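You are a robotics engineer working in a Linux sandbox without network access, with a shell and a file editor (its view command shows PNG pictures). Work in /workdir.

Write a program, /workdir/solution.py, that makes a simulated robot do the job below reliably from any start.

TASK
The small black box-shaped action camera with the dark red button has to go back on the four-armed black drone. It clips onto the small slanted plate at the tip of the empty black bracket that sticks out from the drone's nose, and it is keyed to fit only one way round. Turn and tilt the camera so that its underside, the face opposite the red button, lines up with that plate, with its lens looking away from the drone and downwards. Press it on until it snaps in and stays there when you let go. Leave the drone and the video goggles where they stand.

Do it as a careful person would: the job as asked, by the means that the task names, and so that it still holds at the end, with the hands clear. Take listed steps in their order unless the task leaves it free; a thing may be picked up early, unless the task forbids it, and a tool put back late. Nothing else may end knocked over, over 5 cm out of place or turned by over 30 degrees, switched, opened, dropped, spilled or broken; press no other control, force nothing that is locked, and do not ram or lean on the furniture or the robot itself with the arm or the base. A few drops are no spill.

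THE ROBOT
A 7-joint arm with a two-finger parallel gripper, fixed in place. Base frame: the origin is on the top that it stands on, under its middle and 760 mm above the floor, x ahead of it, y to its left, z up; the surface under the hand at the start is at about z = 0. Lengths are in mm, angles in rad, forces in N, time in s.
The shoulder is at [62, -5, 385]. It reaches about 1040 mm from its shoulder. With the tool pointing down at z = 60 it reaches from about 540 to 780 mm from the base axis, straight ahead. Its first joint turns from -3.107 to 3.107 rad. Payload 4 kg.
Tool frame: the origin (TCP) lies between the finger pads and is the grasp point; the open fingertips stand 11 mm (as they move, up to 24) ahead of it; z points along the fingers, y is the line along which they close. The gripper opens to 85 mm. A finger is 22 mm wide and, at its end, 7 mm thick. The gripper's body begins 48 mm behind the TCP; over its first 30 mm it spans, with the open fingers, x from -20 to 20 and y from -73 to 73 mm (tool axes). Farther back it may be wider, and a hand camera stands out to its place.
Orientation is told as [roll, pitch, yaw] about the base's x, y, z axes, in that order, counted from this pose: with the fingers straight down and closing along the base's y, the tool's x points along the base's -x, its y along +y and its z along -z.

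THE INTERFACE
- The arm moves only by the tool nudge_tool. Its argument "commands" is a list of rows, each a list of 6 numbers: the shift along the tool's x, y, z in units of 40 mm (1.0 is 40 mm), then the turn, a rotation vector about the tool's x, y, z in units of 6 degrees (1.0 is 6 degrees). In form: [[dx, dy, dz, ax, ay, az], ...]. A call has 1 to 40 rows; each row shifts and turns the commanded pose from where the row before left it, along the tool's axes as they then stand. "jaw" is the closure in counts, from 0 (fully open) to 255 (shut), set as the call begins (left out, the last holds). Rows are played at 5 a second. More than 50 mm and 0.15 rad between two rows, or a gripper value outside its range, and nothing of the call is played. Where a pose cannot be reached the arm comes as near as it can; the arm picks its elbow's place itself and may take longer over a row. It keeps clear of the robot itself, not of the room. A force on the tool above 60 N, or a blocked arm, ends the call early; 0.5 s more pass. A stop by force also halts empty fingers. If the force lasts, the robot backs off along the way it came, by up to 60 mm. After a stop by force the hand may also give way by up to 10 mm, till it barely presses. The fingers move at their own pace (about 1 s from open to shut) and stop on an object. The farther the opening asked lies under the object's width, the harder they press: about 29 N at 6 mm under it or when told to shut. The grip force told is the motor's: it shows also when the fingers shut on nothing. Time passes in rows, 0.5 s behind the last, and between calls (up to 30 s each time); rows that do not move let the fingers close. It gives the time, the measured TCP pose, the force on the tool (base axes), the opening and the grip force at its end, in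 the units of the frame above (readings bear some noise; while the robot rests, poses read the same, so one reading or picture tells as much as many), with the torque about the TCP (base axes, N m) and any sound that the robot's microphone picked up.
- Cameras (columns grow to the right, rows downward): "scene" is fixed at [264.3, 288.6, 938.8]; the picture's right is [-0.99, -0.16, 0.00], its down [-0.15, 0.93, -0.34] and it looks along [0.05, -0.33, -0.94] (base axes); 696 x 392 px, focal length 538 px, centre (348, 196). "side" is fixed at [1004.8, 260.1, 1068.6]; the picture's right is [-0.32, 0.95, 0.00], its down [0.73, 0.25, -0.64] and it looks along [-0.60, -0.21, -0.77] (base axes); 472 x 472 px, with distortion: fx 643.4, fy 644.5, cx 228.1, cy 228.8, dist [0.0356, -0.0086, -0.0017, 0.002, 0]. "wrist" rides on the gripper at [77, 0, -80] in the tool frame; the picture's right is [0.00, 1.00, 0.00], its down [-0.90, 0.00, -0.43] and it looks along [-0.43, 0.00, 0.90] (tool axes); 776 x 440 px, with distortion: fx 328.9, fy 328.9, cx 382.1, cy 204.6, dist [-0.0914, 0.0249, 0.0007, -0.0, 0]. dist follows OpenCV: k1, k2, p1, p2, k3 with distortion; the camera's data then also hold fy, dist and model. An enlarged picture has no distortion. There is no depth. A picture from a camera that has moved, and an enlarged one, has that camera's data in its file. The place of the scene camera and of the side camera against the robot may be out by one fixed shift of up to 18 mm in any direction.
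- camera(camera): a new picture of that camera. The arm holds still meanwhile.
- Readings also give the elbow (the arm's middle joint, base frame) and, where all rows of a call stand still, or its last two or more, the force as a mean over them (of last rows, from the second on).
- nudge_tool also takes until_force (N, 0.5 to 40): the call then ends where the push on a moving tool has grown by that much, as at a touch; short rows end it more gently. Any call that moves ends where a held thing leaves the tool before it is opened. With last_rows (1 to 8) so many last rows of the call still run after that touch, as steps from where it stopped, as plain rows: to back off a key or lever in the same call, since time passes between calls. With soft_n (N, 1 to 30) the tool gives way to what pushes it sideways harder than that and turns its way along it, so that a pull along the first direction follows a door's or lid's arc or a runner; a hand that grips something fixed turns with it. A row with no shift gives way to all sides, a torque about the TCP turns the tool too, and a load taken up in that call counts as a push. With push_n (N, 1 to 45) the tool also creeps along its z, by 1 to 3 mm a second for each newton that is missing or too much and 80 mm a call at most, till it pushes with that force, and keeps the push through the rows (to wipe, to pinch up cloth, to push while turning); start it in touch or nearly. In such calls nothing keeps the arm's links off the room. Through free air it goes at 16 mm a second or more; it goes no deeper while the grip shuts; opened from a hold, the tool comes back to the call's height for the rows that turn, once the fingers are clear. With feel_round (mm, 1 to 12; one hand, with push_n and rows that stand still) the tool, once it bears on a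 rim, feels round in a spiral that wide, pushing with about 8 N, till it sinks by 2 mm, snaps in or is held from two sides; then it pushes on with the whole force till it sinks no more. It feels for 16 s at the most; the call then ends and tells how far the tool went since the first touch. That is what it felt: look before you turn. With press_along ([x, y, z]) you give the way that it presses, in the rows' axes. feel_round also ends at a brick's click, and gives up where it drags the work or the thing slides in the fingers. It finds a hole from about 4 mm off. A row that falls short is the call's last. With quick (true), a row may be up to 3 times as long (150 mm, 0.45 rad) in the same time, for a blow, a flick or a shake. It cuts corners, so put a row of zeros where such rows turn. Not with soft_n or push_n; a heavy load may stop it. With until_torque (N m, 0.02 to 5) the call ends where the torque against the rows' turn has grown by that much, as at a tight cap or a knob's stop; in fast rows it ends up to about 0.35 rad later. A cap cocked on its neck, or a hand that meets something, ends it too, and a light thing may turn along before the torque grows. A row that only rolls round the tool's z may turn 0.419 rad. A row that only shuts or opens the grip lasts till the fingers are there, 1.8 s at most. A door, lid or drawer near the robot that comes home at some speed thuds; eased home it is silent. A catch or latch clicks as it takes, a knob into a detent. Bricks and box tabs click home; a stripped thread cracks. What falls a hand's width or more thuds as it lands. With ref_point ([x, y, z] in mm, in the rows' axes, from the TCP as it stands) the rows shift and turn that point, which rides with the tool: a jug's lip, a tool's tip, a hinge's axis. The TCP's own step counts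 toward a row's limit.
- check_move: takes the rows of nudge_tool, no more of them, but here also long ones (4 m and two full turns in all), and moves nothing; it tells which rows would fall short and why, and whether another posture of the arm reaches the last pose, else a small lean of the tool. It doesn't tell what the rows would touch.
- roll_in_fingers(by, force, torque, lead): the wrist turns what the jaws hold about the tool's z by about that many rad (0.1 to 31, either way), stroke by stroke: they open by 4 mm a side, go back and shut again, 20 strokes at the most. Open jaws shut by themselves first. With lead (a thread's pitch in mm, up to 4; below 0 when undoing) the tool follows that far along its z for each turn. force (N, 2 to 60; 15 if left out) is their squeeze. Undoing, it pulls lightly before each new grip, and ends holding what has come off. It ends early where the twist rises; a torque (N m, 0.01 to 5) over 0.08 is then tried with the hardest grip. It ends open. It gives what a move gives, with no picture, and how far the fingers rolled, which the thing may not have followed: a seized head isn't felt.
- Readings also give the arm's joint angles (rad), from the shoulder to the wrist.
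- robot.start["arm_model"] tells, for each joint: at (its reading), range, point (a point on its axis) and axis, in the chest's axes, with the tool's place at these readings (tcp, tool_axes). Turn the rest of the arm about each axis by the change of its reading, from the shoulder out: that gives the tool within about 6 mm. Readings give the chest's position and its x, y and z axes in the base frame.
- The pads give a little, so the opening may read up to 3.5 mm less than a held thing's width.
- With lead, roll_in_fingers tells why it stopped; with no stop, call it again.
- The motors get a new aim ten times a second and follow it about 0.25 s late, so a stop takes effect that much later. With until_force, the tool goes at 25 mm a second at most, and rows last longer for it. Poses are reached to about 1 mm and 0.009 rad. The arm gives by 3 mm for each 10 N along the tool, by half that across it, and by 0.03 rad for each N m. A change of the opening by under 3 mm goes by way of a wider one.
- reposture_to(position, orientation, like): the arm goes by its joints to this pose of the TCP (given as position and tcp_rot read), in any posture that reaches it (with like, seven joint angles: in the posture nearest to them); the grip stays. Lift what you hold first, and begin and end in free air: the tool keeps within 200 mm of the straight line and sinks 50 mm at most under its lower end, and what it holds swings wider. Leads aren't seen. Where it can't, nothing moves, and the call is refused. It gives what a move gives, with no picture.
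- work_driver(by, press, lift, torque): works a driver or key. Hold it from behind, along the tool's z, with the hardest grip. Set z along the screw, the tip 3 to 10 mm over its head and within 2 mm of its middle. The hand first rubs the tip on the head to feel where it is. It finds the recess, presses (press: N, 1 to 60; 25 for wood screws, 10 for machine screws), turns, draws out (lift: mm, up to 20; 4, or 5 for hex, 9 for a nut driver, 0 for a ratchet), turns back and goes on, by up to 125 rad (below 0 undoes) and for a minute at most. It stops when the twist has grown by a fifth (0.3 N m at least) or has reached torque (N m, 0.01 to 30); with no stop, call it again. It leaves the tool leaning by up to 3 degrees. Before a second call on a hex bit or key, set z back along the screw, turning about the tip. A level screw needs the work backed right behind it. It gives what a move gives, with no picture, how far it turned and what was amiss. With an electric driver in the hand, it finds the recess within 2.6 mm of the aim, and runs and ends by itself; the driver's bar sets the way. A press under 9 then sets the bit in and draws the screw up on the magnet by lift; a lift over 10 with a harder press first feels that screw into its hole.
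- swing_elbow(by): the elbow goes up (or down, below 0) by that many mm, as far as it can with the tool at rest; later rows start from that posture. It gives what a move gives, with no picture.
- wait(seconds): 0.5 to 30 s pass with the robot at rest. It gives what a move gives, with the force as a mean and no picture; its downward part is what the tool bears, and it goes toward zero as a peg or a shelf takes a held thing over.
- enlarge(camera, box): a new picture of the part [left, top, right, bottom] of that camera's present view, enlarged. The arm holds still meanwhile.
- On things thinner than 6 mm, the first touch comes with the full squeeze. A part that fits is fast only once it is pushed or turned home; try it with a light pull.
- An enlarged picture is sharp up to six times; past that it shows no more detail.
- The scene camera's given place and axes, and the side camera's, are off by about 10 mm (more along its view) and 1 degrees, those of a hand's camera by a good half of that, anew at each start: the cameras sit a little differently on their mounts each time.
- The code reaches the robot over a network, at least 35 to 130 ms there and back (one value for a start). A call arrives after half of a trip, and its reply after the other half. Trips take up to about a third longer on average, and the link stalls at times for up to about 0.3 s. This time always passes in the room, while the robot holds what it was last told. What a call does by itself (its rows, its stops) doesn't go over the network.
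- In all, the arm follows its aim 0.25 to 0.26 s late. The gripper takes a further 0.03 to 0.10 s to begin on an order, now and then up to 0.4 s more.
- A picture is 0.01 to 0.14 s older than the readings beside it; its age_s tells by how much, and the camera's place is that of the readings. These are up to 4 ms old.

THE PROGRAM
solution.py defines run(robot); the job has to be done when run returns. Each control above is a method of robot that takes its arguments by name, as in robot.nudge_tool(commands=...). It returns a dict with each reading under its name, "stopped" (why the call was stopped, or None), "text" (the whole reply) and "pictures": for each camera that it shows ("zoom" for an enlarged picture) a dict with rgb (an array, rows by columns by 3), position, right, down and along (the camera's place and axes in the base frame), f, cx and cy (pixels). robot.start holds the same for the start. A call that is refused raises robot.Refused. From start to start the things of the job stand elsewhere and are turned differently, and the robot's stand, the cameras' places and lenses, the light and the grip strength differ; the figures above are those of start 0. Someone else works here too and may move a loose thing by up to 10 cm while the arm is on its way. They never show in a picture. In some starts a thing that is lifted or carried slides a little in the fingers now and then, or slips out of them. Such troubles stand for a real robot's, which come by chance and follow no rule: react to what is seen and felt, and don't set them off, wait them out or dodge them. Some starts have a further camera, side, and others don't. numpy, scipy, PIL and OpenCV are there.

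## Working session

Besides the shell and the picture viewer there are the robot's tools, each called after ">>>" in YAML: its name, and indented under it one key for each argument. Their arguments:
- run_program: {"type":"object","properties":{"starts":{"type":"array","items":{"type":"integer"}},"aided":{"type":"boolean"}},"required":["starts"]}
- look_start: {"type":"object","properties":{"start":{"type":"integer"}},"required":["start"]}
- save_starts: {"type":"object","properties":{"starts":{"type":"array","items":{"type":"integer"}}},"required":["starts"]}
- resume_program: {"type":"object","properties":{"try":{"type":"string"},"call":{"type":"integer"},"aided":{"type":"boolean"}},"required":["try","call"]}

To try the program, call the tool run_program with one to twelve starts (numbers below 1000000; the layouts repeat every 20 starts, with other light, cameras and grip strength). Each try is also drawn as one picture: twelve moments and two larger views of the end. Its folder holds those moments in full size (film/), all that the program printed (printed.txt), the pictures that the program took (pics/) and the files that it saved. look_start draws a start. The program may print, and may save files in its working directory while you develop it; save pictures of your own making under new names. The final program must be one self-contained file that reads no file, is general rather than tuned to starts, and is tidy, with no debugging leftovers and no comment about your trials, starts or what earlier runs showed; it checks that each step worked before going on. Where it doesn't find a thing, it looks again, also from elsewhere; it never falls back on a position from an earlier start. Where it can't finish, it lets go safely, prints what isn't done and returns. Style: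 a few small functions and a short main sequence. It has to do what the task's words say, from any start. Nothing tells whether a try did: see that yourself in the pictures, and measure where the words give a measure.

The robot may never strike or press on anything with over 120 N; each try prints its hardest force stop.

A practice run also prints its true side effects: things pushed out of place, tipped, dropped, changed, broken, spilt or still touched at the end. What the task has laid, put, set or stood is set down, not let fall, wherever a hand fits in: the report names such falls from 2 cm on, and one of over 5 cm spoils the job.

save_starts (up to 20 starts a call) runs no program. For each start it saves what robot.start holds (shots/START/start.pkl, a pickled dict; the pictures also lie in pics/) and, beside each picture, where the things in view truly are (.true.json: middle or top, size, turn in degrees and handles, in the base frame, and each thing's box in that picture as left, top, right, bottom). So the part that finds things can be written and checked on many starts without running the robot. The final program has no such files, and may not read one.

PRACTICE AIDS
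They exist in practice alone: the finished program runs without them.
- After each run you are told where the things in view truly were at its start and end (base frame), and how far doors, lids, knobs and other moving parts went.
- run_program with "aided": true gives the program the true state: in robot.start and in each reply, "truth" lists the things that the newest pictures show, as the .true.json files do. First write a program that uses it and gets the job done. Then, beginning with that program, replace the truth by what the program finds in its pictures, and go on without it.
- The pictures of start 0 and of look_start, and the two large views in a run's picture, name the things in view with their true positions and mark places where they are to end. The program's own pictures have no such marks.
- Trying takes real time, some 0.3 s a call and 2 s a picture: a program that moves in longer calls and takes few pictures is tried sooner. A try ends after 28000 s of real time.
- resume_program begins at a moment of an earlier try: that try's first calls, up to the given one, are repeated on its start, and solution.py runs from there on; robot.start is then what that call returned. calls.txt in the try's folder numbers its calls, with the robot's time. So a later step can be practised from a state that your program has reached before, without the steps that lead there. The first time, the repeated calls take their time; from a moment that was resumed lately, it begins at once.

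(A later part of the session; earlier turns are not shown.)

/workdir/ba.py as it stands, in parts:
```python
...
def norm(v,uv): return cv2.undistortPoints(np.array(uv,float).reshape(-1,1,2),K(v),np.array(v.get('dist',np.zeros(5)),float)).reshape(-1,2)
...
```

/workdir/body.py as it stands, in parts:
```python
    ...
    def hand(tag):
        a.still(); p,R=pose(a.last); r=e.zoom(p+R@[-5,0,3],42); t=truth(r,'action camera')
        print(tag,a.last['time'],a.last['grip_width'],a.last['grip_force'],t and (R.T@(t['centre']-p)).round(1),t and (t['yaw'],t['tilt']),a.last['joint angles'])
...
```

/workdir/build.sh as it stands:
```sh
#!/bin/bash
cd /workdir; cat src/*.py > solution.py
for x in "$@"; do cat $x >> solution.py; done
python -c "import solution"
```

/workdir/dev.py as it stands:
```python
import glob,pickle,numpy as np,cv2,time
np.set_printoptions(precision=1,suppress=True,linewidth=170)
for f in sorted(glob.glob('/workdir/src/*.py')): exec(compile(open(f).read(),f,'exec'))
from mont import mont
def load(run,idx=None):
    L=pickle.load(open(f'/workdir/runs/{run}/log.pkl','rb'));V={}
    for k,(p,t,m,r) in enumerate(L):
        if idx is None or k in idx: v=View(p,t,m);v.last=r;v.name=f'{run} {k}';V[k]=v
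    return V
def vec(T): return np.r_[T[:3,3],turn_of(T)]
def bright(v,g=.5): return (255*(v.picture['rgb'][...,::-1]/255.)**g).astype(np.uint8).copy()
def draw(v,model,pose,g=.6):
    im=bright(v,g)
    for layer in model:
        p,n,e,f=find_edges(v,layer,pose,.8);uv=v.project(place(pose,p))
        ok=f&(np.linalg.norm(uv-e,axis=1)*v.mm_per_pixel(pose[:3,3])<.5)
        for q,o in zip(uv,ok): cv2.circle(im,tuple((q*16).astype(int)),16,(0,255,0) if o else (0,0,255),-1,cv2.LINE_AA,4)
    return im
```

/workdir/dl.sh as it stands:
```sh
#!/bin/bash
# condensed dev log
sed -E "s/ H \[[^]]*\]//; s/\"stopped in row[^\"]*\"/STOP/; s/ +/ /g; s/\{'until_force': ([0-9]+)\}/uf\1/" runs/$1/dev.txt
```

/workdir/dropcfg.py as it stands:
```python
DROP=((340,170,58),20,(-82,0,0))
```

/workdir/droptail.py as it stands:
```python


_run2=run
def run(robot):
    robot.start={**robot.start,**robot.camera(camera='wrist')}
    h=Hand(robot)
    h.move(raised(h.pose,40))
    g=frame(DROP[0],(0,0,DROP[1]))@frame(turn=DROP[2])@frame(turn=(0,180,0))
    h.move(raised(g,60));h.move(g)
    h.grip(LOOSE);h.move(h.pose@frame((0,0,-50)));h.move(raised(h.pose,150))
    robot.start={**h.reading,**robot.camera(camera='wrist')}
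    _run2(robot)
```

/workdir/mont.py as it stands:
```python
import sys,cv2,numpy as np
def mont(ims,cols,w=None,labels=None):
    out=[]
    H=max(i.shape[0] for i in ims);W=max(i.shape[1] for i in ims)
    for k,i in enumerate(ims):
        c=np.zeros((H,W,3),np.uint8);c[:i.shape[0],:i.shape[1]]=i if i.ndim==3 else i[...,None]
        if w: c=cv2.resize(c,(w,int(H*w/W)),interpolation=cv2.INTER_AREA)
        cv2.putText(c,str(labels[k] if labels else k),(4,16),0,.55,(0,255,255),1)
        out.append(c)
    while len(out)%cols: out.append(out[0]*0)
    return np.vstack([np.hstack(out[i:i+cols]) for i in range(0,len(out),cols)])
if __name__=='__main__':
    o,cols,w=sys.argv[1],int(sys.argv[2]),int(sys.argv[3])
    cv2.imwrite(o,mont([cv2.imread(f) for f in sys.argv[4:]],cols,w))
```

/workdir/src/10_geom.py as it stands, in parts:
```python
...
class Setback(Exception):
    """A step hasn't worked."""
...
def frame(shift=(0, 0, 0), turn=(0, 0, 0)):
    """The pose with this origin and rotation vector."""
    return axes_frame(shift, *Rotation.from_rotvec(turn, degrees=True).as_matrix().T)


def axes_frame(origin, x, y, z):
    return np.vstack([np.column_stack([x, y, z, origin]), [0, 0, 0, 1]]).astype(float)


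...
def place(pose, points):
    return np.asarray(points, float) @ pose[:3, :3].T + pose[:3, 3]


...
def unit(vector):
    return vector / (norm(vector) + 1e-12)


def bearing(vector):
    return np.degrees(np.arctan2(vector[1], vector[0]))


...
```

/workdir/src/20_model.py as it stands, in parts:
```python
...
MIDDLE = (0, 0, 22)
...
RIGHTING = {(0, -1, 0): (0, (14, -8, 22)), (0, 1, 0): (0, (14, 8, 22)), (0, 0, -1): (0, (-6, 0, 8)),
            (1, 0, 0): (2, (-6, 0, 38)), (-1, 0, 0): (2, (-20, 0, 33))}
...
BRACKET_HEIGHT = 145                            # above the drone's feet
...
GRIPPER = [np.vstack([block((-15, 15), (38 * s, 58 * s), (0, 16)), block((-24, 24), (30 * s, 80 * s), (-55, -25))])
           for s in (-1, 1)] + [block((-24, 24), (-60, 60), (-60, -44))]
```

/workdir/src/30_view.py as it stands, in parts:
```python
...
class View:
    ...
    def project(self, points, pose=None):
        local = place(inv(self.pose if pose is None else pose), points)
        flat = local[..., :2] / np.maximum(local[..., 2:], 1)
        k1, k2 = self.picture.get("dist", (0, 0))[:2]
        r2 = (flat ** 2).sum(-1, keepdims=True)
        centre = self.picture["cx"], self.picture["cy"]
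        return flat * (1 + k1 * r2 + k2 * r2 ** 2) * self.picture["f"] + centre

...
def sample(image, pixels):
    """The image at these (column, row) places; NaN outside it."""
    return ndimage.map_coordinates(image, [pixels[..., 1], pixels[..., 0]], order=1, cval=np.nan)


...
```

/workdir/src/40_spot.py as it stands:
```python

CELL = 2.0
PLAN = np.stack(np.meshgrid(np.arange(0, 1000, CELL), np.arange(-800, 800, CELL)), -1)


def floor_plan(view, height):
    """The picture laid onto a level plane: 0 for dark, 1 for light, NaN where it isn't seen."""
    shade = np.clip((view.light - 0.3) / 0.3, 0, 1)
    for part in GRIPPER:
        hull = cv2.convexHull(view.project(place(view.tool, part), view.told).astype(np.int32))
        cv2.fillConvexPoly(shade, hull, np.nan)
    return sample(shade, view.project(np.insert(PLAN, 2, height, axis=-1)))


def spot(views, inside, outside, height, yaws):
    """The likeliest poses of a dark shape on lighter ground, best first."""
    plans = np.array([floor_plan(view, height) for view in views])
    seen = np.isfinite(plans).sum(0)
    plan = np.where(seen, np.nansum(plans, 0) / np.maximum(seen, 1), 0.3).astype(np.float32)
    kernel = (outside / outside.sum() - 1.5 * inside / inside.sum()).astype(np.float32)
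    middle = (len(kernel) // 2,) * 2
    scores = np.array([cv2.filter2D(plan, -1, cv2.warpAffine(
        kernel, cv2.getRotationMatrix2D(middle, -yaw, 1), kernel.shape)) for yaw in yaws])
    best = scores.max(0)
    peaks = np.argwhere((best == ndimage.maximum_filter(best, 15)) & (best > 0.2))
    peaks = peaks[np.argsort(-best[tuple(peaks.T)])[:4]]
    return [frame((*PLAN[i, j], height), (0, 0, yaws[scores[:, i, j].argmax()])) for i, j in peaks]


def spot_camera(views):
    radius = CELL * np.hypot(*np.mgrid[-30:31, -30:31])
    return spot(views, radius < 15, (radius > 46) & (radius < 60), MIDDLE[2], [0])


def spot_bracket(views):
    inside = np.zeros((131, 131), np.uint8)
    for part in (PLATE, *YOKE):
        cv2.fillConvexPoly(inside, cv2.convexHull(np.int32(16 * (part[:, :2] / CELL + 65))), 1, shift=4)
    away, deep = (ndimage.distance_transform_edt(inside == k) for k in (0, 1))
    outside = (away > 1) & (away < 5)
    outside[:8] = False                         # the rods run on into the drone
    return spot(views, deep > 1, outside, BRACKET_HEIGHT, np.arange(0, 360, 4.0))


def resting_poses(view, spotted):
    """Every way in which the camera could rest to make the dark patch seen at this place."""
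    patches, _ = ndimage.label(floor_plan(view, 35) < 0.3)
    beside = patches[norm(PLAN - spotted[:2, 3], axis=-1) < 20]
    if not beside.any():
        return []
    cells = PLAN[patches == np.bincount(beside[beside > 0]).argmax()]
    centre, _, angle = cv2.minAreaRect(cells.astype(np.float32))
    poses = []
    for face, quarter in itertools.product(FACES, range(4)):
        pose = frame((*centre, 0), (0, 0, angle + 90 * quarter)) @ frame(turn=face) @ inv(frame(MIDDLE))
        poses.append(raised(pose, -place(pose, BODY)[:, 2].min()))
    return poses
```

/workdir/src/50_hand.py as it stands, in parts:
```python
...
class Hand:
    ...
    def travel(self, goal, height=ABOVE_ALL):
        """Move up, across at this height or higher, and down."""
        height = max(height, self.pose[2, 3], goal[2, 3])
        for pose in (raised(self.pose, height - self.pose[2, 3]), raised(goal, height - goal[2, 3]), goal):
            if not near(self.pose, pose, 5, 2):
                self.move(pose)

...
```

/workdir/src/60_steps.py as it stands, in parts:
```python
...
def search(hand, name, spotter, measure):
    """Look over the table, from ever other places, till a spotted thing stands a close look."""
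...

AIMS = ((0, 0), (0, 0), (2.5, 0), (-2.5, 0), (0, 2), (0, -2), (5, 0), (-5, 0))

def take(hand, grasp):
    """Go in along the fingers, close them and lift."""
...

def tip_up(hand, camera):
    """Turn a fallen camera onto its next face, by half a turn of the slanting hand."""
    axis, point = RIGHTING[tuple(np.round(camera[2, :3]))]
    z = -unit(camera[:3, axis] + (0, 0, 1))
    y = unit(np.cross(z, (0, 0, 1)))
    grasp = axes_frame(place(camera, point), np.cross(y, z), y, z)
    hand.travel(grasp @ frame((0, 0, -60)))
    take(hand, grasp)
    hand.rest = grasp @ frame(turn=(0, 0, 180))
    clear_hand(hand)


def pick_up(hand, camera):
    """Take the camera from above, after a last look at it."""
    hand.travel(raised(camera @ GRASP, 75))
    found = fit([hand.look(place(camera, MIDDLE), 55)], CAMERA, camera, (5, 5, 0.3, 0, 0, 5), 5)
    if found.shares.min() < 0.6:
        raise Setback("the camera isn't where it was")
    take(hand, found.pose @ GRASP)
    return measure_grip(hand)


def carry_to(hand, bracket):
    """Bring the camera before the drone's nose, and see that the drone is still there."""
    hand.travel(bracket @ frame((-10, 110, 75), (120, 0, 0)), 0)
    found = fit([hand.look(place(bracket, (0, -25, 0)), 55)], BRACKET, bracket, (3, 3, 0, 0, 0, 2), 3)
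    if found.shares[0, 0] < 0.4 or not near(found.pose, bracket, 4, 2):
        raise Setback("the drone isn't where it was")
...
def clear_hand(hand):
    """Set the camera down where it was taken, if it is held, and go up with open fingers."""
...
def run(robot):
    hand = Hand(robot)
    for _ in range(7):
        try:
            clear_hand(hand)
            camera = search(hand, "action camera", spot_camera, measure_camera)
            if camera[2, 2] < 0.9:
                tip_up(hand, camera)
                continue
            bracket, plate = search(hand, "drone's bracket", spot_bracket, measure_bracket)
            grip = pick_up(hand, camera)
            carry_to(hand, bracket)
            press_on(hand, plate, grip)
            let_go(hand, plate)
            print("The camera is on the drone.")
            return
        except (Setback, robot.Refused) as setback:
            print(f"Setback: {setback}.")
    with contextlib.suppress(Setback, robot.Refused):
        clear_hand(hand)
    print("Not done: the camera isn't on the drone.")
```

```bash
cd /workdir && ./dl.sh 019_start40 | cut -c1-190
```

```text
116.2 nudge 6 {'jaw': 110} [340.2, 169.7, 57.5] F [-0.1, -0.5, 0.2] w 48.3 ['heard: click']
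140.1 spot [[880.0, -412.0, 0.0], [590.0, 52.0, 0.0], [420.0, -388.0, 0.0], [474.0, -92.0, 0.0]]
144.0 nudge 25 {} [669.7, -138.7, 414.7] F [0.7, -0.1, -0.6] w 85.1 ['out of reach, approached as far as the arm can: row 12 (row 12: joint 6 at its end (1 is at the shoulder); short by 27.0
144.0 short [ 864.9 -443.9 416.3 -138. -87.7 -31. ] [ 173.8 -306.3 84.9 10.3 -2. -22.4] [-0.408, 1.075, -0.002, 0.127, -0.426, 2.068, 1.785]
144.9 nudge 14 {} [670.0, -140.4, 414.9] F [-0.5, -0.3, 0.7] w 85.1 ['out of reach, approached as far as the arm can: row 1 (row 1: joint 6 at its end (1 is at the shoulder); short by 32.0 m
144.9 short [ 864.9 -443.9 367.5 -138. -87.7 -31. ] [ 193.5 -305.4 40.1 10. -2.1 -21.9] [-0.41, 1.072, -0.002, 0.133, -0.426, 2.063, 1.78]
189.1 spot [[584.0, 42.0, 0.0], [376.0, -556.0, 0.0], [850.0, -440.0, 0.0], [312.0, -38.0, 0.0]]
215.6 nudge 18 {} [401.0, -564.1, 378.7] F [-0.3, 0.1, 0.3] w 85.1 ['out of reach, approached as far as the arm can: row 2 (row 2: joint 4, 6 at its end (1 is at the shoulder); short by 11.0
215.6 short [ 833.7 -471.2 380. -140. -85.1 -31.5] [-255.1 -341.4 -119.1 -11.5 -0.3 23.1] [-1.201, 1.166, 0.995, 0.037, -1.457, 2.039, 1.677]
217.0 nudge 16 {} [411.7, -559.5, 378.3] F [-0.6, 0.7, 0.3] w 85.1 ['out of reach, approached as far as the arm can: row 1 (row 1: joint 4, 6 at its end (1 is at the shoulder); short by 23.0
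217.0 short [ 833.7 -471.2 367.5 -140. -85.1 -31.5] [-241.8 -334. -126.1 -11.5 -0.3 22.5] [-1.187, 1.169, 0.99, 0.026, -1.457, 2.033, 1.665]
241.9 spot [[880.0, -412.0, 0.0], [420.0, -388.0, 0.0], [590.0, 52.0, 0.0], [474.0, -92.0, 0.0]]
245.6 nudge 25 {} [670.2, -139.5, 414.0] F [-0.3, -0.6, -0.1] w 85.1 ['out of reach, approached as far as the arm can: row 12 (row 12: joint 6 at its end (1 is at the shoulder); short by 25.
245.6 short [ 864.9 -443.9 415.4 -138. -87.7 -31. ] [ 173.4 -305.5 84.5 9.9 -2.3 -22.2] [-0.407, 1.052, -0.002, 0.175, -0.417, 2.037, 1.796]
246.4 nudge 14 {} [670.3, -140.7, 413.9] F [-0.2, 0.1, 0.1] w 85.1 ['out of reach, approached as far as the arm can: row 1 (row 1: joint 6 at its end (1 is at the shoulder); short by 32.0 mm
246.4 short [ 864.9 -443.9 367.5 -138. -87.7 -31. ] [ 193. -305. 40.9 9.9 -2.3 -22.2] [-0.408, 1.066, -0.002, 0.147, -0.421, 2.053, 1.791]
286.5 spot [[584.0, 42.0, 0.0], [376.0, -556.0, 0.0], [850.0, -440.0, 0.0], [312.0, -40.0, 0.0]]
308.6 nudge 18 {} [379.2, -568.8, 379.8] F [-0.6, 0.2, -0.1] w 85.1 ['out of reach, approached as far as the arm can: row 2 (row 2: joint 4, 6 at its end (1 is at the shoulder); short by 34.
308.6 short [ 833.7 -471.2 380. -140. -85.1 -31.5] [-267.5 -358.6 -126.2 -11.1 -0.2 23.8] [-1.251, 1.164, 0.133, 0.049, -0.597, 2.032, 1.702]
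313.0 nudge 17 {} [400.6, -563.5, 377.9] F [0.5, -0.7, 0.2] w 85.1 ['out of reach, approached as far as the arm can: row 1 (row 1: joint 4, 6 at its end (1 is at the shoulder); short by 11.0
313.0 short [ 833.7 -471.2 367.5 -140. -85.1 -31.5] [-249.8 -342.1 -129.5 -11.4 -0.6 22.9] [-1.206, 1.168, 0.707, 0.031, -1.168, 2.033, 1.682]
337.7 spot [[880.0, -412.0, 0.0], [420.0, -388.0, 0.0], [590.0, 52.0, 0.0], [476.0, -90.0, 0.0]]
341.4 nudge 25 {} [670.2, -139.9, 416.3] F [-0.1, 0.1, 0.5] w 85.1 ['out of reach, approached as far as the arm can: row 12 (row 12: joint 6 at its end (1 is at the shoulder); short by 27.0 
341.4 short [ 864.9 -443.9 415.3 -138. -87.7 -31. ] [ 174.1 -305.4 82.2 9.9 -2.3 -22.1] [-0.407, 1.073, 0.005, 0.122, -0.429, 2.068, 1.782]
342.3 nudge 14 {} [670.1, -141.1, 416.4] F [-0.2, 1.1, 0.1] w 85.1 ['out of reach, approached as far as the arm can: row 1 (row 1: joint 6 at its end (1 is at the shoulder); short by 32.0 mm
342.3 short [ 864.9 -443.9 367.5 -138. -87.7 -31. ] [ 193.6 -305. 38.5 9.8 -2.3 -22.2] [-0.408, 1.075, 0.003, 0.117, -0.429, 2.07, 1.782]
385.2 spot [[584.0, 42.0, 0.0], [376.0, -556.0, 0.0], [394.0, -540.0, 0.0], [850.0, -440.0, 0.0]]
413.9 nudge 17 {} [410.5, -552.2, 379.6] F [0.1, -0.7, -0.5] w 85.1 ['out of reach, approached as far as the arm can: row 2 (row 2: joint 4, 6 at its end (1 is at the shoulder); short by 23.
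413.9 short [ 833.7 -471.2 380. -140. -85.1 -31.5] [-241.2 -338.5 -113.5 -10.2 -0.6 21.4] [-1.196, 1.171, 0.124, 0.028, -0.585, 2.035, 1.688]
414.7 nudge 16 {} [411.8, -551.8, 379.5] F [-0.7, 0.4, 0.4] w 85.1 ['out of reach, approached as far as the arm can: row 1 (row 1: joint 4, 6 at its end (1 is at the shoulder); short by 31.0
414.7 short [ 833.7 -471.2 367.5 -140. -85.1 -31.5] [-235.1 -337.5 -124.3 -10.2 -0.6 21.4] [-1.194, 1.169, 0.124, 0.035, -0.585, 2.032, 1.688]
417.3 nudge 5 {} [410.8, -550.5, 387.5] F [0.0, 0.5, -0.1] w 85.1 ['out of reach, approached as far as the arm can: row 1 (row 1: joint 4, 6 at its end (1 is at the shoulder); short by 18.0 
417.3 short [ 411.8 -551.8 430. -158.6 -56. -34.9] [-17.8 -1.6 38.6 -0.2 -0. 0. ] [-1.194, 1.161, 0.171, 0.028, -0.635, 2.042, 1.681]
433.4 spot [[882.0, -414.0, 0.0], [420.0, -388.0, 0.0], [590.0, 52.0, 0.0], [476.0, -90.0, 0.0]]
437.3 nudge 25 {} [670.4, -134.8, 414.9] F [0.1, -0.5, -0.6] w 85.1 ['out of reach, approached as far as the arm can: row 12 (row 12: joint 6 at its end (1 is at the shoulder); short by 31.0
437.3 short [ 866.9 -445.8 415.2 -138. -87.6 -31. ] [ 178.4 -310.2 85.7 10.3 -1.9 -22.8] [-0.405, 1.063, -0.026, 0.154, -0.403, 2.051, 1.791]
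438.1 nudge 14 {} [670.7, -136.1, 414.4] F [-0.2, 0.1, 0.0] w 85.1 ['out of reach, approached as far as the arm can: row 1 (row 1: joint 6 at its end (1 is at the shoulder); short by 32.0 mm
438.1 short [ 866.9 -445.8 367.5 -138. -87.6 -31. ] [ 197.7 -309.4 42.6 10.3 -1.9 -22.8] [-0.405, 1.075, -0.028, 0.127, -0.405, 2.065, 1.785]
481.3 spot [[584.0, 42.0, 0.0], [376.0, -556.0, 0.0], [850.0, -440.0, 0.0], [312.0, -40.0, 0.0]]
508.4 nudge 18 {} [400.2, -563.5, 378.6] F [0.0, 0.5, -0.3] w 85.1 ['out of reach, approached as far as the arm can: row 2 (row 2: joint 4, 6 at its end (1 is at the shoulder); short by 11.0
508.4 short [ 833.7 -471.2 380. -140. -85.1 -31.5] [-255. -342.4 -118.9 -11.4 -0.2 23.5] [-1.201, 1.166, 0.937, 0.038, -1.398, 2.04, 1.672]
509.9 nudge 16 {} [410.6, -559.4, 377.6] F [-0.1, -0.2, 0.7] w 85.1 ['out of reach, approached as far as the arm can: row 1 (row 1: joint 4, 6 at its end (1 is at the shoulder); short by 23.
509.9 short [ 833.7 -471.2 367.5 -140. -85.1 -31.5] [-242.5 -335.1 -125.7 -11.3 -0.3 22.8] [-1.189, 1.169, 0.934, 0.026, -1.4, 2.035, 1.663]
535.2 spot [[880.0, -412.0, 0.0], [420.0, -388.0, 0.0], [590.0, 52.0, 0.0], [476.0, -90.0, 0.0]]
538.8 nudge 25 {} [668.4, -136.3, 416.0] F [-0.3, -0.2, -0.7] w 85.1 ['out of reach, approached as far as the arm can: row 12 (row 12: joint 6 at its end (1 is at the shoulder); short by 29.
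538.8 short [ 864.9 -443.9 417.3 -138. -87.7 -31. ] [ 175.4 -308.5 85.3 10.6 -2.1 -22.4] [-0.405, 1.072, -0.012, 0.131, -0.415, 2.07, 1.782]
539.6 nudge 14 {} [668.7, -137.6, 415.8] F [0.2, 0.0, -0.7] w 85.1 ['out of reach, approached as far as the arm can: row 1 (row 1: joint 6 at its end (1 is at the shoulder); short by 32.0 mm
539.6 short [ 864.9 -443.9 367.5 -138. -87.7 -31. ] [ 195.7 -307.8 40.1 10.3 -2. -22.3] [-0.407, 1.072, -0.016, 0.129, -0.414, 2.07, 1.784]
583.3 spot [[584.0, 42.0, 0.0], [376.0, -556.0, 0.0], [852.0, -444.0, 0.0], [312.0, -42.0, 0.0]]
610.5 nudge 18 {} [403.2, -563.1, 379.1] F [0.3, 0.1, 0.3] w 85.1 ['out of reach, approached as far as the arm can: row 2 (row 2: joint 4, 6 at its end (1 is at the shoulder); short by 10.0 
610.5 short [ 835.6 -475.2 380. -140.1 -84.9 -31.5] [-251.7 -342.7 -117.9 -11.5 -0.3 22.8] [-1.194, 1.166, 1.117, 0.037, -1.58, 2.04, 1.676]
611.9 nudge 16 {} [413.2, -559.9, 378.0] F [0.0, -0.3, 0.7] w 85.1 ['out of reach, approached as far as the arm can: row 1 (row 1: joint 4, 6 at its end (1 is at the shoulder); short by 23.0
611.9 short [ 835.6 -475.2 367.5 -140.1 -84.9 -31.5] [-240.1 -335.3 -125. -11.6 -0.4 22.1] [-1.182, 1.169, 1.112, 0.028, -1.58, 2.032, 1.667]
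638.9 spot [[880.0, -412.0, 0.0], [420.0, -388.0, 0.0], [590.0, 52.0, 0.0], [476.0, -90.0, 0.0]]
642.6 nudge 25 {} [670.4, -137.4, 415.8] F [-0.1, 0.4, -0.5] w 85.1 ['out of reach, approached as far as the arm can: row 12 (row 12: joint 6 at its end (1 is at the shoulder); short by 27.0
642.6 short [ 864.9 -443.9 415.5 -138. -87.7 -31. ] [ 175.9 -306.3 83.8 10. -2.2 -22.6] [-0.405, 1.07, -0.016, 0.133, -0.41, 2.061, 1.787]
643.5 nudge 14 {} [670.9, -138.6, 416.4] F [-0.3, 0.4, -0.3] w 85.1 ['out of reach, approached as far as the arm can: row 1 (row 1: joint 6 at its end (1 is at the shoulder); short by 32.0 m
643.5 short [ 864.9 -443.9 367.5 -138. -87.7 -31. ] [ 196. -305.4 39.6 9.9 -2.3 -22.7] [-0.407, 1.077, -0.017, 0.115, -0.41, 2.07, 1.785]
686.6 spot [[582.0, 42.0, 0.0], [394.0, -540.0, 0.0], [378.0, -554.0, 0.0], [850.0, -442.0, 0.0]]
717.5 nudge 18 {} [405.6, -561.3, 379.1] F [-0.4, -0.3, -0.5] w 85.1 ['out of reach, approached as far as the arm can: row 2 (row 2: joint 4, 6 at its end (1 is at the shoulder); short by 8.
717.5 short [ 833.6 -473.2 380. -140.1 -84.9 -31.5] [-249.8 -339. -117. -11.2 -0.5 22.7] [-1.19, 1.166, 1.089, 0.031, -1.552, 2.04, 1.67]
718.8 nudge 16 {} [415.2, -558.0, 378.8] F [-0.1, -0.7, -0.1] w 85.1 ['out of reach, approached as far as the arm can: row 1 (row 1: joint 4, 6 at its end (1 is at the shoulder); short by 23
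718.8 short [ 833.6 -473.2 367.5 -140.1 -84.9 -31.5] [-237.9 -332. -124.8 -11.5 -0.2 22. ] [-1.175, 1.166, 1.084, 0.038, -1.548, 2.032, 1.672]
720.6 nudge 5 {} [415.0, -556.2, 386.7] F [0.7, -0.2, -0.4] w 85.1 ['out of reach, approached as far as the arm can: row 1 (row 1: joint 4, 6 at its end (1 is at the shoulder); short by 18.0
720.6 short [ 415.2 -558. 430. -159.7 -54.8 -36.3] [-17.7 -2.2 39.5 -0.3 -0.1 -0. ] [-1.176, 1.155, 1.079, 0.033, -1.548, 2.039, 1.663]
737.6 spot [[880.0, -412.0, 0.0], [420.0, -388.0, 0.0], [590.0, 52.0, 0.0], [474.0, -92.0, 0.0]]
741.4 nudge 25 {} [669.5, -137.8, 414.6] F [-1.0, -0.2, -0.3] w 85.1 ['out of reach, approached as far as the arm can: row 12 (row 12: joint 6 at its end (1 is at the shoulder); short by 28.
741.4 short [ 864.9 -443.9 415.6 -138. -87.7 -31. ] [ 174.7 -306.9 84.7 10.1 -2. -22.3] [-0.408, 1.059, -0.028, 0.162, -0.4, 2.047, 1.791]
742.2 nudge 14 {} [670.8, -137.5, 414.7] F [0.3, -0.5, 0.4] w 85.1 ['out of reach, approached as far as the arm can: row 1 (row 1: joint 6 at its end (1 is at the shoulder); short by 32.0 mm
742.2 short [ 864.9 -443.9 367.5 -138. -87.7 -31. ] [ 196.1 -305.9 41.5 10.2 -2. -22.4] [-0.407, 1.077, -0.03, 0.122, -0.401, 2.066, 1.78]
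784.9 spot [[582.0, 42.0, 0.0], [376.0, -556.0, 0.0], [850.0, -440.0, 0.0], [312.0, -42.0, 0.0]]
810.5 nudge 18 {} [400.0, -563.4, 380.4] F [0.3, -0.5, -0.2] w 85.1 ['out of reach, approached as far as the arm can: row 2 (row 2: joint 4, 6 at its end (1 is at the shoulder); short by 11.
810.5 short [ 833.7 -471.2 380. -140. -85.1 -31.5] [-254.2 -342.6 -120.6 -11.6 -0.2 23. ] [-1.206, 1.164, 0.846, 0.035, -1.312, 2.039, 1.679]
811.5 nudge 16 {} [404.2, -561.5, 379.8] F [-0.1, 0.2, 0.4] w 85.1 ['out of reach, approached as far as the arm can: row 1 (row 1: joint 4, 6 at its end (1 is at the shoulder); short by 30.0
811.5 short [ 833.7 -471.2 367.5 -140. -85.1 -31.5] [-245.9 -339.8 -129.7 -11.5 -0.2 23. ] [-1.196, 1.162, 0.846, 0.044, -1.307, 2.035, 1.679]
```

```bash
cd /workdir && cat > t10.py <<'E'
from dev import *
V=load('019_start40',[0,1,2])
f=sorted(glob.glob('runs/019_start40/film/*.png'));print(f)
a=[cv2.resize(bright(V[k],1),(582,330)) for k in (1,2)]
b=[cv2.resize(cv2.imread(x),(582,330)) for x in (f[1],f[-1])]
cv2.imwrite('view/a.png',np.vstack([np.hstack(a),np.hstack(b)]))
E
python t10.py
```

```text
['runs/019_start40/film/00_105s.png', 'runs/019_start40/film/01_128s.png', 'runs/019_start40/film/02_165s.png', 'runs/019_start40/film/03_197s.png', 'runs/019_start40/film/04_235s.png', 'runs/019_start40/film/05_281s.png', 'runs/019_start40/film/06_352s.png', 'runs/019_start40/film/07_414s.png', 'runs/019_start40/film/08_489s.png', 'runs/019_start40/film/09_575s.png', 'runs/019_start40/film/10_714s.png', 'runs/019_start40/film/11_827s.png']
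```

View /workdir/view/a.png

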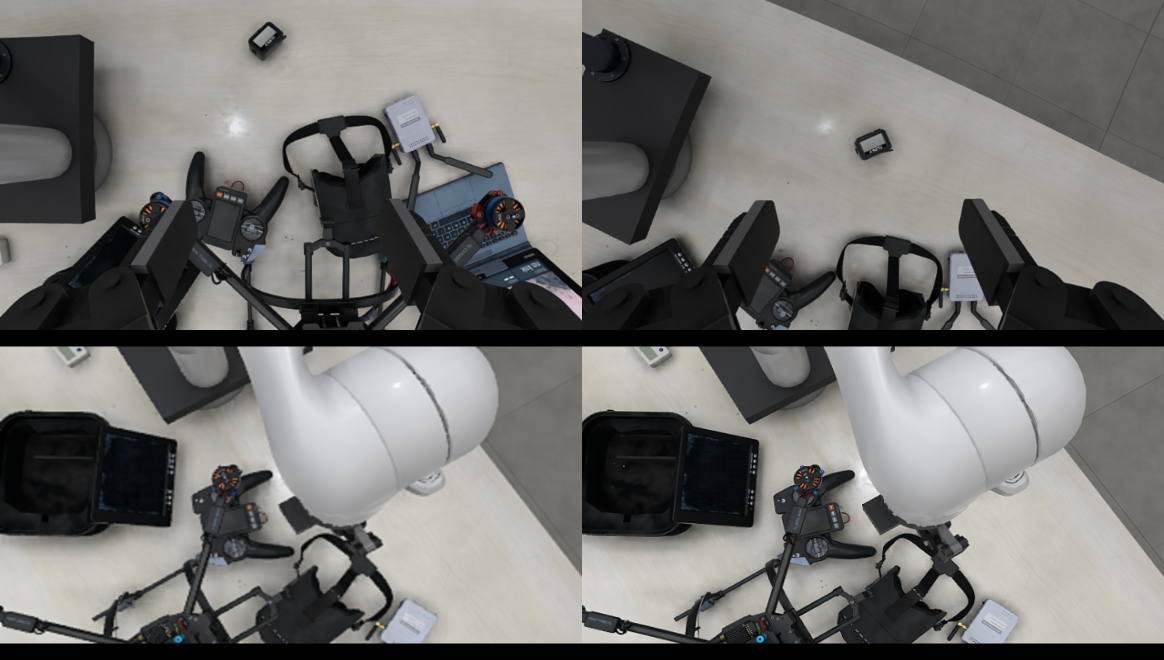

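```bash
cd /workdir && python - <<'E'
p='src/40_spot.py';s=open(p).read()
s=s.replace('''CELL = 2.0
''','''CELL, REACH = 2.0, 820
''')
s=s.replace('''def spot(views, inside, outside, height, yaws):
    """The likeliest poses of a dark shape on lighter ground, best first."""
    plans = np.array([floor_plan(view, height) for view in views])
    seen = np.isfinite(plans).sum(0)
    plan = np.where(seen, np.nansum(plans, 0) / np.maximum(seen, 1), 0.3).astype(np.float32)
''','''def spot(plan, inside, outside, height, yaws):
    """The likeliest poses of a dark shape on lighter ground, best first."""
''')
a=s.index('def floor_plan');b=s.index('def spot(')
s=s[:a]+'''def floor_plan(views, height):
    """The pictures laid onto a level plane and averaged, from 0 for dark to 1 for light."""
    plans = []
    for view in views:
        shade = np.clip((view.light - 0.3) / 0.3, 0, 1)
        for part in GRIPPER:
            hull = cv2.convexHull(view.project(place(view.tool, part), view.told).astype(np.int32))
            cv2.fillConvexPoly(shade, hull, np.nan)
        plans.append(sample(shade, view.project(np.insert(PLAN, 2, height, axis=-1))))
    return np.ma.masked_invalid(plans).mean(0).filled(0.3).astype(np.float32)


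'''+s[b:]
s=s.replace("& (best > 0.2))","& (best > 0.2)\n                        & (norm(PLAN, axis=-1) < REACH))")
s=s.replace('''    return spot(views, radius < 15,''','''    plan = ndimage.grey_opening(floor_plan(views, MIDDLE[2]), 13)       # fills in its pale screen
    return spot(plan, radius < 15,''')
s=s.replace("spot(views, deep > 1, outside, BRACKET_HEIGHT, np.arange(0, 360, 4.0))","spot(floor_plan(views, BRACKET_HEIGHT), deep > 1, outside, BRACKET_HEIGHT, range(0, 360, 4))")
s=s.replace("floor_plan(view, 35)","floor_plan([view], 35)")
open(p,'w').write(s)
E
cat > t10.py <<'E'
from dev import *
for r in ['019_start40','017_start40']+['015_start%d'%s for s in range(40,50)]:
    V=load(r,[0,1,2,7,8,9])
    print(r,[p[:2,3].astype(int).tolist() for p in spot_camera([V[k] for k in (0,1,2)])],[np.r_[p[:2,3],bearing(p[:,0])].astype(int).tolist() for p in spot_bracket([V[k] for k in (7,8,9)])][:2])
E
python t10.py
```

```text
019_start40 [[420, -392], [448, 214], [590, 52], [432, -442]] [[556, -110, 0], [556, -282, 180]]
017_start40 [[330, 260], [420, -392], [590, 52], [698, 58]] [[558, -110, 0], [558, -274, 180]]
015_start40 [[350, 182], [420, -392], [590, 52], [696, 60]] [[558, -110, 0], [558, -274, 180]]
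015_start41 [[362, 176], [416, -392], [428, -440], [692, 50]] [[556, -110, 0], [556, -274, 180]]
015_start42 [[344, 184], [412, -392], [588, 54], [694, 54]] [[556, -110, 0], [556, -274, 180]]
015_start43 [[340, 172], [406, -396], [584, 42], [286, -256]] [[556, -110, 0], [556, -276, 180]]
015_start44 [[294, 182], [360, -384], [534, 50], [732, 0]] [[508, -106, 0], [508, -274, 180]]
015_start45 [[354, 188], [418, -382], [432, -434], [584, 52]] [[558, -110, 0], [558, -276, 180]]
015_start46 [[356, 184], [416, -384], [428, -434], [786, 4]] [[556, -106, 0], [556, -274, 180]]
015_start47 [[346, 182], [408, -394], [588, 50], [798, -4]] [[558, -108, 0], [558, -276, 180]]
015_start48 [[346, 184], [420, -390], [694, 60], [588, 52]] [[558, -112, 0], [558, -276, 180]]
015_start49 [[362, 176], [414, -392], [428, -442], [690, 48]] [[558, -110, 0], [558, -276, 180]]
```

```bash
cd /workdir && sed -i 's/for _ in range(7):/for _ in range(6):/' src/60_steps.py && ./build.sh devtail.py droptail.py dropcfg.py
```

```text
(no output)
```

>>> resume_program:
  try: "015_start40"
  call: 50

```text
start 40: the program ran to its end; ended at 536 s after 209 calls; force stops 0; side effects: none; picture: runs/020_start40/film.png
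truly, at the start (base frame, mm): camera tilt mount middle [557.0, -110.0, 145.0], turned to -0.0 degrees (shut 0.0, open 45.0); goggles top strap middle [602.0, -3.0, 41.0]; front left motor middle [787.0, -88.0, 210.0], turned to -0.0 degrees (shut 0.0, open 360.0); goggles head pad middle [590.0, 47.0, 4.0], turned -171.0 degrees; camera power button middle [384.0, 180.0, 24.0], slid to -0.0 (shut 0.0, open 1.0); first goggles side strap middle [674.0, 34.0, 18.0]; front right motor middle [327.0, -87.0, 210.0], turned to -0.0 degrees (shut 0.0, open 360.0); second goggles side strap middle [511.0, 2.0, 17.0]; camera record button middle [330.0, 180.0, 46.0], slid to -0.0 (shut 0.0, open 1.0); action camera middle [350.0, 175.0, 23.0], turned 0.0 degrees; video receiver middle [756.0, 40.0, 10.0], turned -156.0 degrees; second receiver stub antenna middle [721.0, -13.0, 12.0], turned to -0.0 degrees (shut 0.0, open 90.0); goggles antenna middle [671.0, -168.0, 125.0], turned -170.0 degrees; video goggles middle [615.0, -107.0, 43.0], turned -170.0 degrees; transmitter calibrate button middle [407.0, -94.0, 57.0], slid to -0.0 (shut 0.0, open 1.0); transmitter beeper button middle [393.0, -90.0, 57.0], slid to -0.0 (shut 0.0, open 1.0)
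truly, at the end (base frame, mm): camera tilt mount middle [557.0, -110.0, 145.0], turned to -0.0 degrees (shut 0.0, open 45.0); front right motor middle [327.0, -87.0, 210.0], turned to -0.0 degrees (shut 0.0, open 360.0); front left motor middle [787.0, -88.0, 210.0], turned to -0.0 degrees (shut 0.0, open 360.0); transmitter calibrate button middle [407.0, -94.0, 57.0], slid to -0.0 (shut 0.0, open 1.0); throttle stick middle [430.0, -142.0, 68.0], turned to -25.0 degrees (shut -25.0, open 25.0); transmitter beeper button middle [393.0, -90.0, 57.0], slid to -0.0 (shut 0.0, open 1.0); transmitter bind button middle [380.0, -86.0, 57.0], slid to -0.0 (shut 0.0, open 1.0); transmitter power button middle [367.0, -82.0, 57.0], slid to -0.0 (shut 0.0, open 1.0); goggles antenna middle [671.0, -168.0, 125.0], turned -170.0 degrees; goggles top strap middle [602.0, -3.0, 41.0]; yaw gimbal middle [427.0, -151.0, 52.0], turned to 0.0 degrees (shut 0.0, open 25.0); pitch stick middle [314.0, -117.0, 70.0], turned to 0.0 degrees (shut 0.0, open 25.0); second goggles side strap middle [511.0, 2.0, 17.0]; quadcopter drone middle [553.0, -323.0, 134.0], turned 180.0 degrees; video goggles middle [615.0, -107.0, 43.0], turned -170.0 degrees; roll gimbal middle [314.0, -117.0, 51.0], turned to -0.0 degrees (shut 0.0, open 25.0)
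truly, parts that move: camera tilt mount turns from 0 (shut) to 45 (open) degrees: -0 at the start, -0 to -0 on the way, -0 at the end; front left motor turns from 0 (shut) to 360 (open) degrees: -0 at the start, -0 to -0 on the way, -0 at the end; camera power button slides from 0 (shut) to 1 (open) mm: -0 at the start, -0 to -0 on the way, -0 at the end; front right motor turns from 0 (shut) to 360 (open) degrees: -0 at the start, -0 to -0 on the way, -0 at the end; camera record button slides from 0 (shut) to 1 (open) mm: -0 at the start, -0 to -0 on the way, -0 at the end; second receiver stub antenna turns from 0 (shut) to 90 (open) degrees: -0 at the start, -0 to -0 on the way, -0 at the end; transmitter calibrate button slides from 0 (shut) to 1 (open) mm: -0 at the start, -0 to -0 on the way, -0 at the end; transmitter beeper button slides from 0 (shut) to 1 (open) mm: -0 at the start, -0 to -0 on the way, -0 at the end
Setback: the arm doesn't reach its aim.
Setback: the arm doesn't reach its aim.
Setback: the arm doesn't reach its aim.
Setback: the arm doesn't reach its aim.
Setback: the arm doesn't reach its aim.
Setback: the arm doesn't reach its aim.
Not done: the camera isn't on the drone.
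```

```bash
cd /workdir && ./dl.sh 020_start40 | cut -c1-170 | head -50
```

```text
116.2 nudge 6 {'jaw': 110} [339.4, 169.9, 57.8] F [0.1, 0.0, -0.1] w 48.4 ['heard: click, click']
140.1 spot [[458.0, 226.0, 0.0], [458.0, 228.0, 0.0], [456.0, 228.0, 0.0], [454.0, 228.0, 0.0]]
143.8 fit [3] [ 452.6 228.9 -0.9 -7.2 10.4 -137.6] [[75, 5]]
143.8 fit [3] [ 470.5 209.7 25.2 37.8 -102.5 -102.2] [[80, 80]]
143.8 fit [3] [470.4 210.6 17.4 -81.6 -29.8 35.4] [[86, 0]]
143.8 fit [3] [455. 228.7 42.2 -63.5 166.9 -13.6] [[78, 0]]
168.6 best [3, 4, 5, 6] [ 469.1 203.3 21.1 30.2 -102.2 -97.6] [[93, 81], [80, 87], [83, 42], [92, 0]]
182.4 nudge 12 {} [416.5, 185.5, 256.4] F [-0.6, -0.2, 0.5] w 85.3 ['out of reach, approached as far as the arm can: row 4 (row 4: joint 4, 7 at its end (1 is at the shou
182.4 short [ 416.1 185.2 77. -146.3 -56. -54.1] [ 117.1 0. -136. -0.1 0.1 0.2] [-0.11, 0.309, -0.426, 2.538, -2.634, 0.365, 3.075]
183.3 nudge 9 {'jaw': 60} [420.1, 187.0, 246.4] F [0.2, -0.2, 0.9] w 65.1 ['out of reach, approached as far as the arm can: row 1 (row 1: joint 4, 7 at its end (1 is at t
183.3 short [ 425.8 193.9 61.8 -146.3 -56. -54.1] [ 113.3 1.3 -146. 0.5 -0.6 -0. ] [-0.072, 0.346, -0.38, 2.527, -2.621, 0.382, 3.081]
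184.2 nudge 9 {'jaw': 60} [421.4, 187.4, 237.0] F [-0.7, 0.3, 0.6] w 65.1 ['out of reach, approached as far as the arm can: row 1 (row 1: joint 4, 7 at its end (1 is at t
184.2 short [ 425.8 193.9 61.8 -146.3 -56. -54.1] [ 108.2 1.9 -138. 0.6 -0.7 -0. ] [0.01, 0.374, -0.284, 2.538, -2.615, 0.435, 3.079]
185.0 nudge 9 {'jaw': 60} [424.1, 188.1, 228.7] F [0.1, 0.7, 0.7] w 65.1 ['out of reach, approached as far as the arm can: row 1 (row 1: joint 4, 7 at its end (1 is at th
185.0 short [ 425.8 193.9 61.8 -146.3 -56. -54.1] [ 104.7 3.2 -130.1 0.8 -1.1 0.2] [0.038, 0.403, -0.251, 2.529, -2.613, 0.447, 3.081]
185.8 nudge 8 {'jaw': 60} [426.0, 188.5, 217.5] F [-0.7, 0.5, 0.7] w 65.1 ['out of reach, approached as far as the arm can: row 1 (row 1: joint 4, 7 at its end (1 is at t
185.8 short [ 425.8 193.9 61.8 -146.3 -56. -54.1] [ 98.6 4.1 -120.5 0.8 -1.3 0.3] [0.11, 0.442, -0.162, 2.536, -2.606, 0.504, 3.079]
186.7 nudge 8 {'jaw': 60} [428.0, 189.4, 208.3] F [-0.5, -0.9, 0.1] w 65.1 ['out of reach, approached as far as the arm can: row 1 (row 1: joint 4, 7 at its end (1 is at 
186.7 short [ 425.8 193.9 61.8 -146.3 -56. -54.1] [ 94.3 4.8 -112.2 1.4 -1.9 0.1] [0.117, 0.473, -0.148, 2.524, -2.592, 0.513, 3.081]
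210.8 spot [[456.0, 222.0, 0.0], [454.0, 222.0, 0.0], [452.0, 222.0, 0.0], [458.0, 222.0, 0.0]]
214.4 fit [10] [ 452.3 223.1 -3. -7.5 10.1 -137.8] [[76, 15]]
214.4 fit [10] [ 470.2 203.8 24.3 37.9 -103.5 -101.4] [[79, 87]]
214.4 fit [10] [470.1 204.9 15. -81.7 -29.7 35.4] [[86, 0]]
214.4 fit [10] [454.7 223.1 40.3 -63.3 167. -13.7] [[78, 0]]
239.3 best [10, 11, 12, 13] [ 469. 203.1 20.7 29.7 -101.6 -98.4] [[93, 60], [78, 73], [76, 42], [92, 0]]
252.2 nudge 12 {} [417.8, 185.8, 255.5] F [0.3, 0.9, 0.1] w 85.0 ['out of reach, approached as far as the arm can: row 4 (row 4: joint 4, 7 at its end (1 is at the should
252.2 short [ 416.1 185.1 76.9 -146.5 -55.8 -54.1] [ 117.4 0.7 -134.6 -0.2 -0.3 0.1] [-0.087, 0.309, -0.412, 2.532, -2.646, 0.358, 3.077]
253.0 nudge 9 {'jaw': 60} [420.1, 186.1, 245.1] F [0.1, 0.2, 0.5] w 65.0 ['out of reach, approached as far as the arm can: row 1 (row 1: joint 4, 7 at its end (1 is at th
253.0 short [ 425.8 193.8 61.7 -146.5 -55.8 -54.1] [ 112.1 2. -145.4 0.4 -0.4 0. ] [-0.054, 0.347, -0.358, 2.532, -2.623, 0.394, 3.079]
253.8 nudge 9 {'jaw': 60} [421.7, 187.3, 236.4] F [0.3, -0.3, -0.4] w 65.0 ['out of reach, approached as far as the arm can: row 1 (row 1: joint 4, 7 at its end (1 is at 
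253.8 short [ 425.8 193.8 61.7 -146.5 -55.8 -54.1] [ 108. 2.1 -137.5 0.5 -1. -0.1] [0.026, 0.374, -0.274, 2.534, -2.627, 0.426, 3.081]
254.7 nudge 8 {'jaw': 60} [424.3, 187.9, 225.3] F [0.8, 0.0, -0.5] w 65.0 ['out of reach, approached as far as the arm can: row 1 (row 1: joint 4, 7 at its end (1 is at t
254.7 short [ 425.8 193.8 61.7 -146.5 -55.8 -54.1] [ 102.5 3.4 -127.5 0.7 -1.5 0.1] [0.068, 0.408, -0.223, 2.529, -2.621, 0.45, 3.081]
255.5 nudge 8 {'jaw': 60} [426.1, 189.6, 215.0] F [-0.2, -0.7, 0.0] w 65.0 ['out of reach, approached as far as the arm can: row 1 (row 1: joint 4, 7 at its end (1 is at 
255.5 short [ 425.8 193.8 61.7 -146.5 -55.8 -54.1] [ 97.7 3.3 -118.1 0.7 -1.6 0.1] [0.136, 0.447, -0.145, 2.532, -2.62, 0.504, 3.079]
256.4 nudge 8 {'jaw': 60} [428.9, 189.8, 205.2] F [-0.3, -0.3, -0.7] w 65.0 ['out of reach, approached as far as the arm can: row 1 (row 1: joint 4, 7 at its end (1 is at
256.4 short [ 425.8 193.8 61.7 -146.5 -55.8 -54.1] [ 93. 5.1 -109.2 1.3 -1.8 0.1] [0.157, 0.483, -0.106, 2.527, -2.595, 0.536, 3.072]
275.4 spot [[452.0, 218.0, 0.0], [454.0, 222.0, 0.0], [452.0, 222.0, 0.0], [458.0, 220.0, 0.0]]
278.9 fit [17] [ 452.4 222.7 4.7 -4.5 9.6 -137.7] [[70, 0]]
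278.9 fit [17] [ 469.7 203.5 24.1 37.8 -103.6 -101.7] [[78, 87]]
278.9 fit [17] [469.6 204.7 14.5 -81.7 -29.4 35.4] [[86, 0]]
278.9 fit [17] [454.3 223. 39.4 -63. 167.2 -14. ] [[78, 11]]
303.0 best [17, 18, 19, 20] [ 469.1 203.4 21.3 30.1 -101.8 -98.2] [[91, 78], [79, 75], [73, 42], [91, 2]]
316.5 nudge 12 {} [417.7, 185.5, 256.3] F [-0.3, -0.1, 1.0] w 85.1 ['out of reach, approached as far as the arm can: row 4 (row 4: joint 4, 7 at its end (1 is at the shou
316.5 short [ 416.1 185.2 77.3 -146.3 -55.9 -54.2] [ 117.6 0.8 -134.9 0.1 -0. 0.1] [-0.105, 0.311, -0.417, 2.532, -2.613, 0.365, 3.058]
317.9 nudge 9 {'jaw': 60} [420.4, 186.3, 246.2] F [-0.8, 0.9, -0.2] w 65.0 ['out of reach, approached as far as the arm can: row 1 (row 1: joint 4, 7 at its end (1 is at 
317.9 short [ 425.8 193.9 62.2 -146.3 -55.9 -54.2] [ 113. 2. -145.5 0.7 -0.6 -0.1] [-0.079, 0.347, -0.384, 2.525, -2.613, 0.38, 3.077]
318.7 nudge 9 {'jaw': 60} [422.1, 186.9, 236.7] F [-1.0, 0.0, 0.7] w 65.0 ['out of reach, approached as far as the arm can: row 1 (row 1: joint 4, 7 at its end (1 is at t
318.7 short [ 425.8 193.9 62.2 -146.3 -55.9 -54.2] [ 108.1 2.7 -137.3 0.6 -0.7 -0.1] [0.002, 0.377, -0.29, 2.534, -2.609, 0.433, 3.081]
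319.5 nudge 8 {'jaw': 60} [425.0, 188.1, 226.5] F [-0.8, -0.2, -1.0] w 65.0 ['out of reach, approached as far as the arm can: row 1 (row 1: joint 4, 7 at its end (1 is at
```

```bash
cd /workdir && python - <<'E'
p='src/40_spot.py';s=open(p).read()
a=s.index('    best = scores.max(0)');b=s.index('def spot_camera')
s=s[:a]+'''    best, poses = scores.max(0) * (norm(PLAN, axis=-1) < REACH), []
    while len(poses) < 4 and best.max() > 0.2:
        i, j = np.unravel_index(best.argmax(), best.shape)
        poses.append(frame((*PLAN[i, j], height), (0, 0, yaws[scores[:, i, j].argmax()])))
        best[norm(PLAN - PLAN[i, j], axis=-1) < 30] = 0
    return poses


'''+s[b:]
open(p,'w').write(s)
p='src/60_steps.py';s=open(p).read()
a=s.index('def tip_up');b=s.index('def pick_up')
s=s[:a]+'''def tip_up(hand, camera):
    """Turn a fallen camera onto its next face, by half a roll of the slanting hand.

    Where the hand would have to slant towards the base, it stays upright and turns it round.
    """
    axis, point = RIGHTING[tuple(np.round(camera[2, :3]))]
    slant = camera[:3, axis]
    y = unit(np.cross((0, 0, 1), slant))
    z = -unit((0, 0, 1) + slant * (slant[:2] @ unit(camera[:2, 3]) > -0.2))
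    grasp = axes_frame(place(camera, point), np.cross(y, z), y, z)
    hand.travel(grasp @ frame((0, 0, -75)))
    take(hand, grasp)
    hand.rest = grasp @ frame(turn=(0, 0, 180))
    clear_hand(hand)


def find_standing(hand):
    """Find the camera, and stand it up if it has fallen over."""
    for _ in range(6):
        camera = search(hand, "action camera", spot_camera, measure_camera)
        if camera[2, 2] > 0.9:
            return camera
        tip_up(hand, camera)
    raise Setback("the camera doesn't stand up")


'''+s[b:]
s=s.replace('''    for _ in range(6):
        try:
            clear_hand(hand)
            camera = search(hand, "action camera", spot_camera, measure_camera)
            if camera[2, 2] < 0.9:
                tip_up(hand, camera)
                continue
''','''    for _ in range(ATTEMPTS):
        try:
            clear_hand(hand)
            camera = find_standing(hand)
''').replace("AIMS = (","ATTEMPTS = 4\nAIMS = (")
open(p,'w').write(s)
E
python - <<'E'
import numpy as np
up=np.array([0,0,1.]);s=np.array([1.,0,0]);y=np.cross(up,s);z=-(up+s)/2**.5;print(np.cross(y,z))
E
cat > resumetail.py <<'E'


_run2=run
ATTEMPTS=1
def run(robot):
    robot.start={**robot.start,**robot.camera(camera='wrist')}
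    _run2(robot)
E
./build.sh devtail.py resumetail.py; sed -n 50,60p runs/020_start40/calls.txt
```

```text
[-0.70710678  0.          0.70710678]
50 106.9 s nudge_tool
51 107.0 s camera
52 108.7 s nudge_tool
53 112.2 s nudge_tool
54 114.0 s nudge_tool
55 116.2 s nudge_tool
56 117.8 s nudge_tool
57 120.0 s nudge_tool
58 120.2 s camera
59 122.9 s nudge_tool
60 127.8 s reposture_to
```

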